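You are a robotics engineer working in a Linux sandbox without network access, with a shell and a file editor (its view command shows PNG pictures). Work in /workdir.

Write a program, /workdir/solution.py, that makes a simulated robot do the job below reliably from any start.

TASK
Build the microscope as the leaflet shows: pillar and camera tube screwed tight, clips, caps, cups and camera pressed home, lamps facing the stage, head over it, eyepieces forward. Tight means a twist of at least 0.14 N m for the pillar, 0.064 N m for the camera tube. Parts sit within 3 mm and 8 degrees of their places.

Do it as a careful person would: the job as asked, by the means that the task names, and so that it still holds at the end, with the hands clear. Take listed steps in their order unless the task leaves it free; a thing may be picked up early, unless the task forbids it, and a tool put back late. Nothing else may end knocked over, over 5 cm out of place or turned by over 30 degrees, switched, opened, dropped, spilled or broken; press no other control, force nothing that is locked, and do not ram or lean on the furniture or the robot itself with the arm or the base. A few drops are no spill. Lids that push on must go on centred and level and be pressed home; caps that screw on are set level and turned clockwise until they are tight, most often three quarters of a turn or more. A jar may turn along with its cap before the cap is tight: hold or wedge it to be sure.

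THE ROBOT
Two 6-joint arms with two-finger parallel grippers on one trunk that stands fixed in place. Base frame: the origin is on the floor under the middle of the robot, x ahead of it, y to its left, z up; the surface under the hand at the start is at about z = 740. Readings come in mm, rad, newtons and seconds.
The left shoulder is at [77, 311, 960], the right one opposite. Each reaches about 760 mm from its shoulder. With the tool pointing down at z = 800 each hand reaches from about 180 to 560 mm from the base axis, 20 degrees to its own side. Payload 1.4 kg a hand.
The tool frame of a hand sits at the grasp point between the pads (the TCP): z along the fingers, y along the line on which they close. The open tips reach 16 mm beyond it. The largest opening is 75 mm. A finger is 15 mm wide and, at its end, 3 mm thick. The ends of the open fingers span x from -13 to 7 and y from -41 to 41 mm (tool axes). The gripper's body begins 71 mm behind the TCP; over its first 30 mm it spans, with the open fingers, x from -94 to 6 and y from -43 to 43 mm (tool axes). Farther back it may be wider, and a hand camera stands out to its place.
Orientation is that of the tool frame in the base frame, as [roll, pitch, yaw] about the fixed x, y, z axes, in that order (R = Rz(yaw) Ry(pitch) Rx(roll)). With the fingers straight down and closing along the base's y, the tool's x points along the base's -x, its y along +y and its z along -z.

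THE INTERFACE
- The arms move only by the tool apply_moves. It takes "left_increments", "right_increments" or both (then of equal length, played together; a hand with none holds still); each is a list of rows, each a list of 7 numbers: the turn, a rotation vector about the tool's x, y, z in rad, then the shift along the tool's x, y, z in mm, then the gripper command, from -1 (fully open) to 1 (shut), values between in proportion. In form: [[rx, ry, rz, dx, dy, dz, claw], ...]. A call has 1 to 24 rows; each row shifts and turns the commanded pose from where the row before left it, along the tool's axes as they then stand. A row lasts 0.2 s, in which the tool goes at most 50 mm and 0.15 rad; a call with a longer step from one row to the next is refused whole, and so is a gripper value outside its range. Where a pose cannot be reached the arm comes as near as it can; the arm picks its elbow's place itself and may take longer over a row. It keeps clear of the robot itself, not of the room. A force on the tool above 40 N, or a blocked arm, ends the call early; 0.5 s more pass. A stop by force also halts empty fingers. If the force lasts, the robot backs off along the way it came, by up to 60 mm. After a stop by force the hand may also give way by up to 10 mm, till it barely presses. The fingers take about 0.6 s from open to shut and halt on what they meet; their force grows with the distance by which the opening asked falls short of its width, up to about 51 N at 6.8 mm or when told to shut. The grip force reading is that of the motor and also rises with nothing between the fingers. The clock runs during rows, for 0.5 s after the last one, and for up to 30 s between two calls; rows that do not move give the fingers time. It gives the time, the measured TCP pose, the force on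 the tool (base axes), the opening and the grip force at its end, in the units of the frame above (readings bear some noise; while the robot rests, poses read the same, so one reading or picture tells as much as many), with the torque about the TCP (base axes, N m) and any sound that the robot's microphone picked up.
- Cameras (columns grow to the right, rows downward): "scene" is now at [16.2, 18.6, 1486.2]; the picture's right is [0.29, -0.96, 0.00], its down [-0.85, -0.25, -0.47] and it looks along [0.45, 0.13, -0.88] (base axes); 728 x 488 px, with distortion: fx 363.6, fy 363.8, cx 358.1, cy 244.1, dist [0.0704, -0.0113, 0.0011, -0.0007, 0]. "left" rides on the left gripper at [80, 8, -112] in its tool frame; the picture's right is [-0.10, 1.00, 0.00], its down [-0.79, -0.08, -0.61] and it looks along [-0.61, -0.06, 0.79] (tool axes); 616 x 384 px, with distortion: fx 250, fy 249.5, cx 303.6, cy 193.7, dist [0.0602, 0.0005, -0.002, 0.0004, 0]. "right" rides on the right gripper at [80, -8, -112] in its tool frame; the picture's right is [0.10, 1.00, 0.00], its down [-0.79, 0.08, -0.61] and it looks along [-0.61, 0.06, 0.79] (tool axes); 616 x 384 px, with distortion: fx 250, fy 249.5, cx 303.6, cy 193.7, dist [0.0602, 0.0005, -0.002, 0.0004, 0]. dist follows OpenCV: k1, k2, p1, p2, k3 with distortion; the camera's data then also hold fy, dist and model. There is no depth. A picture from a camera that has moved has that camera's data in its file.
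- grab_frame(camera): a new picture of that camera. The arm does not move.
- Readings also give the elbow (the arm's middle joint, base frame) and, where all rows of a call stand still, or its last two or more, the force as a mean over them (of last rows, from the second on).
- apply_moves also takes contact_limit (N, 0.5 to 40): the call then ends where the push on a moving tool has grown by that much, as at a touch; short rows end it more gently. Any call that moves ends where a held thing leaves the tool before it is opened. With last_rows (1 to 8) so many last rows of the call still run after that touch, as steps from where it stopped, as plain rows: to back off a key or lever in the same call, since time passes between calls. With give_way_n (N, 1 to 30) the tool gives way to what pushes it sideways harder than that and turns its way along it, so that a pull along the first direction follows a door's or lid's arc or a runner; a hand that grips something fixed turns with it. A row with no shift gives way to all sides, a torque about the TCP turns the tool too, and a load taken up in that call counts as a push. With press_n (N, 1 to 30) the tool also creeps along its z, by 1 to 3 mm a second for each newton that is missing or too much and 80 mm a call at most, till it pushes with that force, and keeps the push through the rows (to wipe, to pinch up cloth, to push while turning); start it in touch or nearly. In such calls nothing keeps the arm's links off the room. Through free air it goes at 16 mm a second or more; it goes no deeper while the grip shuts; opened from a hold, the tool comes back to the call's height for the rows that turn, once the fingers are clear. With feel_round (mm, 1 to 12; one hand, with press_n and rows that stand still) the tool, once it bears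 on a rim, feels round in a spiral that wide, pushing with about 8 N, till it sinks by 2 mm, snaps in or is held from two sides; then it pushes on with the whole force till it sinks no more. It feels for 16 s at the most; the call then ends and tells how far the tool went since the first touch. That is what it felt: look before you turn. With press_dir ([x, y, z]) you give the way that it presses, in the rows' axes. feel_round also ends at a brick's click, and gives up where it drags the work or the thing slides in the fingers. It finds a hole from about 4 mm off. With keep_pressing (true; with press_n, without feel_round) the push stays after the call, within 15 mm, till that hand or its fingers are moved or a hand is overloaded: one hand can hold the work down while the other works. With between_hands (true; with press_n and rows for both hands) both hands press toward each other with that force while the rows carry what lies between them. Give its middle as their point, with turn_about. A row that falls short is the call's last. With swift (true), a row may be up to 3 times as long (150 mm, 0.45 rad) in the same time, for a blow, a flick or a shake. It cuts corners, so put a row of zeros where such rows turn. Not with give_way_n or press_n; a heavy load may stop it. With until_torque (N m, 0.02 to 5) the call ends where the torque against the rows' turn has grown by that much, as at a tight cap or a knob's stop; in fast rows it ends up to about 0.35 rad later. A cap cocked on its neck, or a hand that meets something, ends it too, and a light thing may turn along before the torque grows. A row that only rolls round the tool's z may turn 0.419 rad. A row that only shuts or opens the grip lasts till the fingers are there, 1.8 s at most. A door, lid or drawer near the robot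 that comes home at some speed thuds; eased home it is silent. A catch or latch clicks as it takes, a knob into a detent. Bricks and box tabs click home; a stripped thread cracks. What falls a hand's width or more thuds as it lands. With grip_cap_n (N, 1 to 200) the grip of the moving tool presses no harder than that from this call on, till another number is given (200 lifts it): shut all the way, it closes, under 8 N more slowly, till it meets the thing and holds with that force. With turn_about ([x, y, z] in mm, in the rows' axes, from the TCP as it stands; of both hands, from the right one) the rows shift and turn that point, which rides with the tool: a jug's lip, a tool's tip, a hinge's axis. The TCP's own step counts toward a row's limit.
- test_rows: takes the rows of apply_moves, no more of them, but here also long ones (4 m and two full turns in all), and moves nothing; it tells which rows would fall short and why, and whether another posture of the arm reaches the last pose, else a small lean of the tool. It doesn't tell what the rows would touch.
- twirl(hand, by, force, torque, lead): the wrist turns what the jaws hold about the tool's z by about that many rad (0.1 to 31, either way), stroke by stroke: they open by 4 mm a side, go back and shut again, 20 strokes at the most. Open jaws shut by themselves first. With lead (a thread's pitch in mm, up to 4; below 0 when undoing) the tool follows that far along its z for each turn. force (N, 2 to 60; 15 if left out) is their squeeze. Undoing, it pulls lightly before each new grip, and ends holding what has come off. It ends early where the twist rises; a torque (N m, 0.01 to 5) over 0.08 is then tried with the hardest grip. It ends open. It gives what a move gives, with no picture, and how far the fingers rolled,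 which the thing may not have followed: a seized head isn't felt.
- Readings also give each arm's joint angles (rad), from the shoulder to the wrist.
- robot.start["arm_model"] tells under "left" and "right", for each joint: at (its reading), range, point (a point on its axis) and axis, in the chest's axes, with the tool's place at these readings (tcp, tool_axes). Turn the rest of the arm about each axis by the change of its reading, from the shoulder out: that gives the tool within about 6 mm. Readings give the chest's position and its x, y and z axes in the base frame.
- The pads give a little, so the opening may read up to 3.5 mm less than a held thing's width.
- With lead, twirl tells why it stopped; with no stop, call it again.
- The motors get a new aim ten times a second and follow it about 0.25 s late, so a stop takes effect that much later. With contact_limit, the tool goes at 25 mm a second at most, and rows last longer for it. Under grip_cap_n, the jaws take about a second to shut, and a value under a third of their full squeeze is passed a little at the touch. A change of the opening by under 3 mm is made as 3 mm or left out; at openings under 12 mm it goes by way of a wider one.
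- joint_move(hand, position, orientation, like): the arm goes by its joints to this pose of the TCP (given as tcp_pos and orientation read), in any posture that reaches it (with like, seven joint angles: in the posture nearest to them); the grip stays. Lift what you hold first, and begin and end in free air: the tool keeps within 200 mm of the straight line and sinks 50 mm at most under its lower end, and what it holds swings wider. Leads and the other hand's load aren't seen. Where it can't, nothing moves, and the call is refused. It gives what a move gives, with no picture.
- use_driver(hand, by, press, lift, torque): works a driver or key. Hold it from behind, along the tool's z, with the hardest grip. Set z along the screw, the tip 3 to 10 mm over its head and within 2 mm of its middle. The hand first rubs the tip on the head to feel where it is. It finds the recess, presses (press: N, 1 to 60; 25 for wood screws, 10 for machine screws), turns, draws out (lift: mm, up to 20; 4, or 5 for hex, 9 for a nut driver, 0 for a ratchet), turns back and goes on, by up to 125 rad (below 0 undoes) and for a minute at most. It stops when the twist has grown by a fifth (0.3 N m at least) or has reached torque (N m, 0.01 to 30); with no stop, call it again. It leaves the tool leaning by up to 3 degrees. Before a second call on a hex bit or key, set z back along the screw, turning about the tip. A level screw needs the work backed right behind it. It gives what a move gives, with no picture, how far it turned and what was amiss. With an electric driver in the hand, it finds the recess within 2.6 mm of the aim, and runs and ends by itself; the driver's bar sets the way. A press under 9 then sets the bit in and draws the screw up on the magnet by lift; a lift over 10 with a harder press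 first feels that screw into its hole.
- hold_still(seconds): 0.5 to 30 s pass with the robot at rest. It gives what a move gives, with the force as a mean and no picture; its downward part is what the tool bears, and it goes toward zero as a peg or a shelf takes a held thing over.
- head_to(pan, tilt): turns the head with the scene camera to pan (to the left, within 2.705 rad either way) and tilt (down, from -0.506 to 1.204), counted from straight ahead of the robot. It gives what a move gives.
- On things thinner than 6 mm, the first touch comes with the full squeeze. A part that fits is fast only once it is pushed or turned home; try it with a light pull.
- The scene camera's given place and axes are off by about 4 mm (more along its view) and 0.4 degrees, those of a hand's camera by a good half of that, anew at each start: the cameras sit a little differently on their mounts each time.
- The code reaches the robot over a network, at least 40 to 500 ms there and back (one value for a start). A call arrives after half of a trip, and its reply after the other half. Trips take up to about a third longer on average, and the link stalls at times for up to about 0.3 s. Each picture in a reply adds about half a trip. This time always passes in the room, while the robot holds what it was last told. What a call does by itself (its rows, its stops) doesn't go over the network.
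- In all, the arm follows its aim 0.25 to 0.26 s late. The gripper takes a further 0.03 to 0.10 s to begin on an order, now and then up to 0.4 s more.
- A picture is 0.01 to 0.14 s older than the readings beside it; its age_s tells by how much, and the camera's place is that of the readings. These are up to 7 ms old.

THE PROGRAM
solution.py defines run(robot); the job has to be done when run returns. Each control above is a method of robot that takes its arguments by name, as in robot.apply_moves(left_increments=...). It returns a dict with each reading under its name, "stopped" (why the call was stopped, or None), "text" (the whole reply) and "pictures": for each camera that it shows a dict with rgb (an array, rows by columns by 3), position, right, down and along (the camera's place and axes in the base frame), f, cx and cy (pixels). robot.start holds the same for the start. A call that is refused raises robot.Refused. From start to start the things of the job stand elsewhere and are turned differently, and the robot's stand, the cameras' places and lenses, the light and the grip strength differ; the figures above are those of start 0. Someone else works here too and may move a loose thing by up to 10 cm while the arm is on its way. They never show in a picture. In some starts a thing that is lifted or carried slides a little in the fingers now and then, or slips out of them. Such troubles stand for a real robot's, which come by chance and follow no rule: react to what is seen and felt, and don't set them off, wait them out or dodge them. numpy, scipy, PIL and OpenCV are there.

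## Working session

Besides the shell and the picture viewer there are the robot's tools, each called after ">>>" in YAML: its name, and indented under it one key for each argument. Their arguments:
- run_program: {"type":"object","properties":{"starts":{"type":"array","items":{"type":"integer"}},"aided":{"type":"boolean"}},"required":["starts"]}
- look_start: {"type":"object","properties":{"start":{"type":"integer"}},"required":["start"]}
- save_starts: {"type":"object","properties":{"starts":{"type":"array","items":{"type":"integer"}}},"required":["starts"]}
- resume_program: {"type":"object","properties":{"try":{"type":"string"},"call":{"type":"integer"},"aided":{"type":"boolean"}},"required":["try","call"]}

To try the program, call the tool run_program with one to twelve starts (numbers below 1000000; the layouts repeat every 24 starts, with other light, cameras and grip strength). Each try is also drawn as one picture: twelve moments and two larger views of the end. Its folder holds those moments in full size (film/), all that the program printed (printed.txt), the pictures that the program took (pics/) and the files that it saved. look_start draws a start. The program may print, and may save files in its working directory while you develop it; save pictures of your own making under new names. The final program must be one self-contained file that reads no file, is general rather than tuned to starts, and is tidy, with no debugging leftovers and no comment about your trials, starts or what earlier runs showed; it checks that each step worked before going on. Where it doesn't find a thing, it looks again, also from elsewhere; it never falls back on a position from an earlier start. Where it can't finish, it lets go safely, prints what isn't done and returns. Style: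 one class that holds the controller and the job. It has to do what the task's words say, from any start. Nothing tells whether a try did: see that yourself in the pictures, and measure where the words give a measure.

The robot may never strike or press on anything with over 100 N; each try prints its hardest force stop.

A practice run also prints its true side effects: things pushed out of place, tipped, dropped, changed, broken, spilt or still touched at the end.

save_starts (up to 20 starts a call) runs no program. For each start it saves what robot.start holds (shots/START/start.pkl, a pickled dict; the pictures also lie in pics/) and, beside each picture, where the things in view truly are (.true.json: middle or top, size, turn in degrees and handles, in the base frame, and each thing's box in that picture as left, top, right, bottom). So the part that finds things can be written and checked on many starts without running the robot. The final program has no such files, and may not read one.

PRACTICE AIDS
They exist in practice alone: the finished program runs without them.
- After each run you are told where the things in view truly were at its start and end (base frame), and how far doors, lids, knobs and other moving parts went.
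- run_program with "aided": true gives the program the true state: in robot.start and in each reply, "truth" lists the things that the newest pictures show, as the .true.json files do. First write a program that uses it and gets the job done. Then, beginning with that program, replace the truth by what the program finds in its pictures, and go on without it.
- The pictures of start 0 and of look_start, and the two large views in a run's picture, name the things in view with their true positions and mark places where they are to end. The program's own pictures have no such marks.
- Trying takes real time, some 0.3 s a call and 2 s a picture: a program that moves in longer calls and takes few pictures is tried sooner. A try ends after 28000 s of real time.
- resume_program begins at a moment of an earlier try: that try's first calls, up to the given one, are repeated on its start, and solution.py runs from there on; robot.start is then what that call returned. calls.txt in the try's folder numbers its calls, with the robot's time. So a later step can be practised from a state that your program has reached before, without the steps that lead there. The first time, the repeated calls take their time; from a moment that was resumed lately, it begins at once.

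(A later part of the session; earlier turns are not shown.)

```bash
cd /workdir; wc -l src/*.py; cat src/k_control.py
```

```text
   103 src/a_geometry.py
   185 src/b_shapes.py
    95 src/c_parts.py
   190 src/d_picture.py
   130 src/e_kinematics.py
   243 src/f_belief.py
   146 src/g_grips.py
   329 src/h_space.py
   288 src/i_finder.py
   225 src/k_control.py
   162 src/l_seeing.py
   526 src/m_job.py
  2622 total
# ---------------------------------------------------------------- the controller and the job

STIFFNESS = np.array([80, 78, 80, 20, 10, 10.0])
FRICTION = np.array([4.3, 4.3, 4.3, 5.5, 6, 6.5]) * 1e-3
PECKS = [np.zeros(2)] + [r * np.array([math.cos(a), math.sin(a)]) for r, count in ((1.4, 6), (2.7, 11))
                         for a in np.arange(count) * 2 * math.pi / count * (1 + 4 * (count == 11))]
SQUEEZE = {"filter": 12, "plate": 15, "cap": 35, "cup": 28, "eyepiece": 30, "sleeve": 25, "tube": 30}
SCREWS = {"pillar": SimpleNamespace(squeeze=35, press=2, twist=0.21, strokes=1, turns=4, lead=1.5, last=200 * DEG),
          "tube": SimpleNamespace(squeeze=16, press=6, twist=0.15, strokes=2, turns=3, lead=1.0, last=50 * DEG)}
ASKEW = {"clip": 4 * DEG, "lamp": 4 * DEG, "arm": 0.9 * DEG, "head": 2 * DEG, "camera": 5.5 * DEG}


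class Trouble(Exception):
    """A step has not worked."""


class Builder:
    """Builds the microscope."""

    def __init__(self, robot):
        self.robot, self.belief = robot, Belief()
        self.aim = {hand: tool_pose(robot.start, hand) for hand in SIDE}
        self.claw = {hand: -1.0 for hand in SIDE}
        self.drift = {hand: 20 for hand in SIDE}
        self.steps, self.heard, self.missing = leaflet_steps(), [], []
        self.random, self.setbacks = np.random.default_rng(0), (Trouble, robot.Refused, np.linalg.LinAlgError)
        self.take(robot.start)

    # ------------------------------------------------------------ moving the arms

    def take(self, reply):
        self.reply = reply
        self.heard += [line for line in reply["text"].splitlines() if line.startswith("heard")]
        for hand in SIDE:
            self.belief.take_reading(hand, joint_angles(reply, hand), reply[hand + "_width"])

    def play(self, hand, aims, **options):
        """Commands one posture after another, counted as the joints read."""
        rows, last = [], self.aim[hand]
        for aim in forward(hand, aims):
            step = difference(aim, last)
            count = int(max(np.linalg.norm(step[:3]) / 48, np.linalg.norm(step[3:]) / 0.14)) + 1
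            rows += [nudged(last, step * (i + 1) / count) for i in range(count)]
            last = aim
        for first in range(0, len(rows), 24):
            poses = [self.aim[hand]] + rows[first:first + 24]
            steps = [inverse(a) @ b for a, b in zip(poses, poses[1:])]
            increments = [[*rotvec(step).tolist(), *step[:3, 3].tolist(), self.claw[hand]] for step in steps]
            self.take(self.robot.apply_moves(**{hand + "_increments": increments}, **options))
            self.aim[hand], self.drift[hand] = poses[-1], self.drift[hand] + 1
            if self.reply["stopped"] or "commanded pose" in self.reply["text"]:
                self.aim[hand], self.belief.push[hand] = tool_pose(self.reply, hand), np.zeros(6)
                self.drift[hand] += 20
                if "left the tool" in self.reply["text"]:
                    self.gripped = np.inf
                raise Trouble(f"the {hand} arm stopped: {self.reply['stopped'] or 'out of reach'}")

    def lead(self, hand, read):
        """By how much the command has to lead an arm's joints for its load."""
        return (burden(hand, read) - burden(hand, read, *self.belief.load(hand))) / STIFFNESS

    def friction(self, hand, read):
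        """By how much friction holds an arm's joints back from their command."""
        return FRICTION + 0.08 * np.abs(self.belief.torques(hand, read)) / STIFFNESS

    def follow(self, hand, path, speed=36):
        """Eases the joints through these readings, with the command ahead by what friction will hold back."""
        start, friction = self.belief.read[hand], self.friction(hand, path[-1])
        path = np.vstack([start, path])
        path = np.vstack([start] + [np.linspace(a, b, 2 + int(np.abs(b - a).max() / 0.1))[1:] for a, b in zip(path, path[1:])])
        tools = forward(hand, path)
        steps = np.array([difference(b, a) for a, b in zip(tools, tools[1:])])
        far = np.maximum(np.linalg.norm(steps[:, :3], axis=1), 330 * np.linalg.norm(steps[:, 3:], axis=1)) + 1e-6
        rows = far.sum() / speed
        count = math.ceil(min(rows + 5, 4 + 6 * rows))
        tick = np.arange(count) + 1.0
        pace = np.minimum(1, np.minimum(tick / 3, ((count + 1 - tick) / 5) ** 1.6))
        marks, along = np.cumsum(pace) / pace.sum() * far.sum(), np.append(0, np.cumsum(far))
        wanted = np.column_stack([np.interp(marks, along, joint) for joint in path.T])
        lead, end_lead = self.lead(hand, start), self.lead(hand, path[-1])
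        lag = backward(hand, self.aim[hand]) - start - lead - self.belief.push[hand] / STIFFNESS
        way, aims = np.clip(lag / friction, -1, 1), []
        for i, (before, row) in enumerate(zip(np.vstack([start, wanted]), wanted)):
            coming = wanted[min(i + 2, count - 1)] - before
            way = np.where(np.abs(coming) > 0.0015, np.clip(way + np.sign(coming), -1, 1), way)
            aims.append(row + lead + (end_lead - lead) * marks[i] / marks[-1] + friction * way)
        self.belief.push[hand] = np.zeros(6)
        self.play(hand, np.array(aims))

    def reading(self, hand, tool):
        """What an arm's joints read when its tool truly has this pose."""
        joints = backward(hand, inverse(self.belief.foot(hand)) @ tool)
        return joints - self.belief.bend(hand, joints - self.belief.bend(hand, joints))

    def load(self, hand):
        part = self.belief.held(hand)
        return part and (part.shape, part.pose)

    def anchor(self, hand):
        """Commands the present pose outright now and then, since a long chain of increments drifts."""
        belief, aim = self.belief, self.aim[hand]
        if self.drift[hand] > 12 and min(Space(belief, hand).clearance(belief.posture(hand), belief.width[hand], self.load(hand))) > 8:
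            with contextlib.suppress(self.robot.Refused):
                self.take(self.robot.joint_move(hand=hand, position=aim[:3, 3].tolist(), like=list(self.reply[hand + "_joint angles"]),
                                                orientation=Rotation.from_matrix(aim[:3, :3]).as_euler("xyz").tolist()))
                self.drift[hand] = 0

    def travel(self, hand, posture):
        """Goes to a posture by a way that is free."""
        belief = self.belief
        route = Space(belief, hand).route(belief.posture(hand), posture, belief.width[hand], self.load(hand))
        if route is None:
            raise Trouble(f"the {hand} arm finds no free way")
        self.anchor(hand)
        self.follow(hand, [joints - belief.bend(hand, joints) for joints in route], 36 if belief.held(hand) is None else 28)
        self.anchor(hand)

    def go(self, hand, tool):
        self.travel(hand, Space(self.belief, hand).postures(tool))

    def slide(self, hand, tool, speed=8):
        """Takes the tool to a pose along a straight line."""
        start = self.belief.pose(hand)
        step = difference(tool, start)
        shares = np.linspace(0, 1, 2 + int(np.linalg.norm(step[:3]) / 15))[1:]
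        path = np.array([self.reading(hand, nudged(start, share * step)) for share in shares])
        if slack(path).min() < -0.02:
            raise Trouble(f"the {hand} arm cannot reach")
        self.follow(hand, path, speed)

    def withdraw(self, hand, *steps):
        """Shifts the tool by the first of these steps, or of their halves, that the arm reaches and that leaves most room."""
        belief, space = self.belief, Space(self.belief, hand)
        tools = np.array([[shifted(belief.pose(hand), share * scale * step) for share in (0.25, 0.5, 1)]
                          for scale in (1, 0.5) for step in steps])
        postures = space.postures(tools)
        room = np.minimum(*space.clearance(postures, belief.width[hand], self.load(hand)))
        merit = np.minimum(room.min(1), 0) + 0.05 * np.minimum(room[:, -1], 10) - 0.4 * np.arange(len(tools))
        self.slide(hand, tools[(merit - 100 * (space.slack(postures).min(1) < 0)).argmax(), -1], 12)

    def settle(self, hand, tool, point=None, loose=None, tolerance=0.8):
        """Brings a point that rides with the tool to where it is at this pose, less exactly along the loose direction.

        The last millimetres are left to the wrist, and to the joints that friction lets go on the way they went."""
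        point = tool[:3, 3] if point is None else point
        weigh, strain = np.eye(6) * [1, 1, 1, 55, 55, 55], 0
        if loose is not None:
            weigh[:3, :3] -= 0.8 * np.outer(loose, loose)
        for _ in range(9 if loose is None else 14):
            read, friction = self.belief.read[hand], self.friction(hand, self.belief.read[hand])
            moves = weigh @ both(self.belief.foot(hand)) @ lever(point - tool[:3, 3]) @ jacobian(hand, self.belief.posture(hand))
            miss = weigh @ lever(point - tool[:3, 3]) @ difference(tool, self.belief.pose(hand))
            if np.linalg.norm(miss[:3]) < tolerance and np.linalg.norm(miss[3:]) < 1.1 * tolerance:
                break
            aim = backward(hand, self.aim[hand])
            strain = strain + miss[:3]
            if np.linalg.norm(strain) > 24:
                break
            way = np.clip((aim - read - self.lead(hand, read)) / friction, -1, 1)
            jump = np.linalg.norm(moves, axis=0) * friction * 0.2
            choices = []
            for free in (np.array([*arm, 1, 1, 1], bool) for arm in np.ndindex(2, 2, 2)):
                turn = np.zeros(6)
                turn[free] = np.linalg.lstsq(moves[:, free], miss, rcond=None)[0]
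                risk = (jump * free * np.where(turn * way > 0, 0.7, 1.5))
                choices.append((np.sum((moves @ turn - miss) ** 2) + risk @ risk, turn))
            turn = min(choices, key=lambda choice: choice[0])[1]
            turn *= np.abs(turn) * np.linalg.norm(moves, axis=0) > 0.25
            back = friction * (np.sign(turn) * np.maximum(0.6 - way * np.sign(turn), 0) - 0.8 * way * (turn == 0))
            self.play(hand, aim + np.outer([0.6, 1, 1, 1], back) + np.outer([0.1, 0.45, 0.75, 0.9], turn))
        return (lever(point - tool[:3, 3]) @ difference(tool, self.belief.pose(hand)))

    def fall(self, hand, point):
        """The step of a point that rides with the tool when the shoulder alone lowers it by a radian."""
        return self.belief.foot(hand)[:3, :3] @ jacobian(hand, self.belief.posture(hand), apply(inverse(self.belief.foot(hand)), point))[:3, 1]

    def dip(self, hand, point, axis, depth):
        """Moves a point that rides with the tool against an axis by the shoulder alone, which makes for a sure path.

        Friction holds the other joints. If the point meets something, it bears on it with a few newtons."""
        read, aim = self.belief.read[hand], backward(hand, self.aim[hand])
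        inside, rest, way = apply(inverse(self.belief.pose(hand)), point), read + self.lead(hand, read), np.sign(depth)
        end = rest[1] + way * self.friction(hand, read)[1] - depth / (self.fall(hand, point) @ axis)
        aims = np.tile((aim + rest) / 2, (4, 1))
        for extra in (0, 0.005, 0.010, 0.016):
            aims[:, 1] = np.linspace(backward(hand, self.aim[hand])[1], end + way * extra, 5)[1:]
            self.play(hand, aims)
            if way * ((point - apply(self.belief.pose(hand), inside)) @ axis - depth) > -0.6:
                break

    def bear(self, hand, path, point, forces, **options):
        """Runs through tool poses while a point that rides with the tool pushes with these forces, one for each."""
        belief = self.belief
        inside, aims, last, way = apply(inverse(belief.pose(hand)), point), [], belief.read[hand], np.zeros(6)
        belief.push[hand] = np.zeros(6)
        for tool, force in zip(path, np.broadcast_to(forces, (len(path), 3))):
            read = self.reading(hand, tool)
            push = jacobian(hand, read, apply(forward(hand, read), inside))[:3].T @ force * 1e-3
            way = np.where(np.abs(read - last) > 0.002, np.sign(read - last), way) * bool(aims)
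            way[1] = way[1] or 0.8 * np.clip(push[1] / 0.5, -1, 1)
            give = 1 / STIFFNESS + belief.errors[belief.span(hand, FLEX)]
            aims.append(read + self.lead(hand, read) + push * give + way * self.friction(hand, read))
            last = read
        belief.push[hand] = push
        self.play(hand, np.array(aims), **options)

    def twist(self, hand, pose):
        """The torque in N m that a tool gives about the z axis of a pose."""
        arm = (self.belief.pose(hand)[:3, 3] - pose[:3, 3]) * 1e-3
        return -(self.reply[hand + "_wrist_torque"] + cross(arm, self.reply[hand + "_wrist_force"])) @ pose[:3, 2]

    def open(self, hand, width):
        self.claw[hand] = 1 - 2 * min(width, 75) / 75
        if abs(self.belief.width[hand] - min(width, 75)) > 1.5:
            self.play(hand, np.tile(backward(hand, self.aim[hand]), (3, 1)))

    def shut(self, hand, force):
        self.claw[hand] = 1.0
        self.play(hand, np.tile(backward(hand, self.aim[hand]), (3, 1)), grip_cap_n=force)
        return self.belief.width[hand]

    def park(self, hand):
        if np.abs(self.belief.read[hand] - PARK).max() > 0.2:
            self.travel(hand, PARK)
```

```bash
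cd /workdir; cat src/l_seeing.py
```

```text
    # ------------------------------------------------------------ looking

    def look(self, name, *first, slides=True):
        """Takes a picture and fits all that it shows, these things first. Gives each thing's share of found edges."""
        belief = self.belief
        picture = Picture(self.robot.grab_frame(camera=name)["pictures"][name])
        self.view = View(belief, name, picture)
        for finger in (0, 1) if name in SIDE and not belief.held(name) else ():
            belief.observe(name, picture, finger)
        order = sorted(belief.things, key=lambda thing: (thing.kind != "base", "tray" in thing.kind, -thing.shape.radius))
        order = [*first, *(thing for thing in order if thing.kind != "leaflet" and thing not in first)]
        squashed = [part for part in belief.of("cup") if part.holder in SIDE and belief.width[part.holder] < 30]
        for part in first:
            if part.holder in SIDE and slides and part not in squashed:
                self.check_grip(part)
        return {thing: None if thing.lost or thing in squashed else belief.observe(name, picture, thing) for thing in order}

    def refit(self, thing, guesses, least):
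        """Moves a thing to where the last picture shows it, if one of these guesses at how far it may have moved
        (a covariance, and by how much more of its edges have to be found) leads to a better fit."""
        belief, view = self.belief, self.view
        still = belief.observe(view.name, view.picture, thing, extra=np.zeros((6, 6)))
        for wide, gain in guesses if still else ():
            share, step = belief.observe(view.name, view.picture, thing, extra=wide) or (0, None)
            if share > max(still[0] + gain, least):
                self.note("MOVED", thing.kind, still[0], share, step)
                belief.loosen(thing, wide / 2, step)
                return True
        return False

    def check_grip(self, part):
        """Follows a held part if the last picture shows that it has slid or turned between the pads."""
        belief, small = self.belief, part.shape.radius < 45
        belief.loosen(part, belief.in_grip(part, (0.2, 0.05, 0.2), 0.25))
        self.refit(part, [(belief.in_grip(part, (2 * n, 0.2, 2 * n), (0.5, 4 * n + 4 * small, 0.5)), 0.05 + 0.025 * n)
                          for n in (1, 3)], 0.45)

    def review(self, hand, *targets, wide=True):
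        """Checks before a close move that the loose things still lie where they lay."""
        belief = self.belief
        for name in ("scene", hand) if wide else (hand,):
            shares = self.look(name, *targets * (name == hand))
            self.note("review", name, [shares[thing] for thing in targets])
            for thing, share in shares.items():
                close = name == hand and thing in targets
                if thing.holder is not None or share is None or share > (0.5 if close else 0.35):
                    continue
                guesses = [(doubt((6, 6, 0.5), (2, 2, 12)), 0.2), (doubt(6, 12), 0.25)]
                if close and self.refit(thing, guesses, 0.55):
                    belief.observe(name, self.view.picture, thing)
                elif lacks(belief, name, self.view.picture, thing):
                    self.lose(thing)
                    raise Trouble(f"the {thing.kind} has been moved")
        return shares[targets[0]]

    def lose(self, thing):
        """From now on a thing has to be looked for, first where it was last."""
        thing.clues = [apply(self.belief.pose(thing), thing.shape.middle) * [1, 1, 0] + TABLE * Z]
        self.belief.place(thing, NOWHERE)

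    def vantage(self, hand, targets, distance, rises=(35, 90), avoid=()):
        """Brings a hand's camera to where it sees some points from about this far, across the lines of sight to avoid.

        Gives its line of sight, or None if there is no such place."""
        belief, count, targets = self.belief, 6000, np.reshape(targets, (-1, 3))
        space, random = Space(belief, hand), self.random
        far, rise = distance * random.uniform(0.8, 1.9, count), random.uniform(*rises, count) * DEG
        sight = spin(2, random.uniform(-math.pi, math.pi, count)) @ spin(1, math.pi / 2 + rise)
        axes = sight @ spin(2, random.uniform(-math.pi, math.pi, count)) @ spin(1, random.uniform(5, 25, count) * DEG)
        eyes = targets.mean(0) - far[:, None] * sight[..., 2]
        postures = space.postures(frames(eyes - axes @ [80, 0, -112], axes))
        merit = -np.abs(np.log(far / distance)) * 3 - 0.15 * np.linalg.norm(postures - belief.posture(hand), axis=1)
        if len(avoid):
            merit -= 2.5 * ((sight[..., 2] @ np.transpose(avoid)) ** 2).max(1)
        order = np.argsort(-merit)
        order = order[space.slack(postures[order]) > 0.12]
        if len(order):
            order = order[np.minimum(*space.clearance(postures[order], belief.width[hand], self.load(hand))) > 22]
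        scene = [solid for solid in belief.scene(OTHER[hand]) if solid[0].distance(apply(inverse(solid[1]), targets)).min() > 3]
        for i in order[:60]:
            blocked = cast(scene, frame(eyes[i]), unit(targets - eyes[i]))[0] < np.linalg.norm(targets - eyes[i], axis=1) - 8
            merit[i] -= 4 * np.mean(blocked)
        for i in sorted(order[:60], key=lambda i: -merit[i])[:5]:
            if space.route(belief.posture(hand), postures[i], belief.width[hand], self.load(hand)):
                self.travel(hand, postures[i])
                return sight[i, :, 2]
        return None

    def tour(self, views, spots, distance):
        """Adds a view of each hand's spots to the views, from a side that they do not yet show it from."""
        belief = self.belief
        belief.floor = TABLE + max([0] + [thing.shape.high[2] - thing.shape.low[2] + 10 for thing in belief.things if thing.lost])
        try:
            for hand in SIDE:
                for spot in spots[hand]:
                    sights = [spot - view.picture.read[:3, 3] for view in views]
                    known = [unit(sight) for sight in sights if np.linalg.norm(sight) < 1.5 * distance]
                    if self.vantage(hand, spot, distance, (45, 90), known) is not None:
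                        self.look(hand)
                        views.append(self.view)
                self.park(hand)
        finally:
            belief.floor = TABLE

    def sweep(self, views, things, *merits):
        """Places those of these things that are lost, the plainest first."""
        belief, arms = self.belief, self.belief.arms()
        for least in merits:
            lost = [thing for thing in things if thing.lost]
            for view in views if lost else ():
                view.prepare(belief)
            belief.recall(arms)
            for thing in lost:
                merit = find(belief, views, thing, least)
                self.note("find", thing.kind, least, merit, not thing.lost, thing.sure)

    def search(self, everywhere):
        """Looks for the lost things, from afar near their last places or everywhere, then closely where it is in doubt."""
        belief, lost = self.belief, [thing for thing in self.belief.things if thing.lost]
        for hand in SIDE:
            self.park(hand)
        self.look("scene")
        views, scene, base = [self.view], self.view.picture, belief.of("base")[0]
        self.sweep(views, belief.of("base", "wide tray", "small tray"), 0.6)
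        spots = self.shared([clue for thing in lost for clue in thing.clues[:1] * 3])
        (near, right), (_, left) = belief.mat
        for hand, edge in (("left", left - 150), ("right", right + 150)) if everywhere else ():
            middle = np.append(belief.mat.mean(0), TABLE) if base.lost else base.pose[:3, 3]
            inner = (edge + middle[1]) / 2 + 45 * SIDE[hand]
            grid = [(near + 370, inner), (near + 370, edge), (near + 110, edge), (near + 110, inner)]
            spots[hand] = [middle, middle + 30 * unit([-2, SIDE[hand], 0]), *(np.append(spot, TABLE) for spot in grid),
                           middle - 150 * X, middle]
        self.tour(views, spots, 280)
        if everywhere:
            belief.mat = find_mat(scene, belief.camera("scene", scene)[0])[0]
        self.sweep(views, lost, 1.15, 0.95, 0.75)
        doubtful = [thing for thing in lost if thing.kind in HANDLES and (thing.lost or not thing.sure or thing.kind in ("clip", "lamp"))]
        self.tour(views, self.shared([clue for thing in doubtful for clue in thing.clues[:1 + thing.lost] * 2]), 150)
        for thing in doubtful:
            belief.place(thing, NOWHERE)
        self.sweep(views, lost, 1.15, 0.95, 0.75)

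    @staticmethod
    def shared(spots):
        """Shares spots out to the hands on whose side they lie."""
        return {hand: [spot for spot in spots if SIDE[hand] * spot[1] >= 0] for hand in SIDE}

    def survey(self):
        """Parks the arms and finds the mat and the leaflet."""
        belief = self.belief
        for hand in SIDE:
            self.follow(hand, [PARK])
        for _ in range(3):
            self.look("scene")
            picture = self.view.picture
            belief.mat, whole = find_mat(picture, picture.read)
            if whole:
                break
            sight = np.append(belief.mat.mean(0), TABLE) - picture.read[:3, 3]
            self.take(self.robot.head_to(pan=math.atan2(sight[1], sight[0]), tilt=min(angle(sight, Z) - math.pi / 2, 1.2)))
        belief.place(belief.of("leaflet")[0], find_leaflet(picture, picture.read, belief.mat))
```

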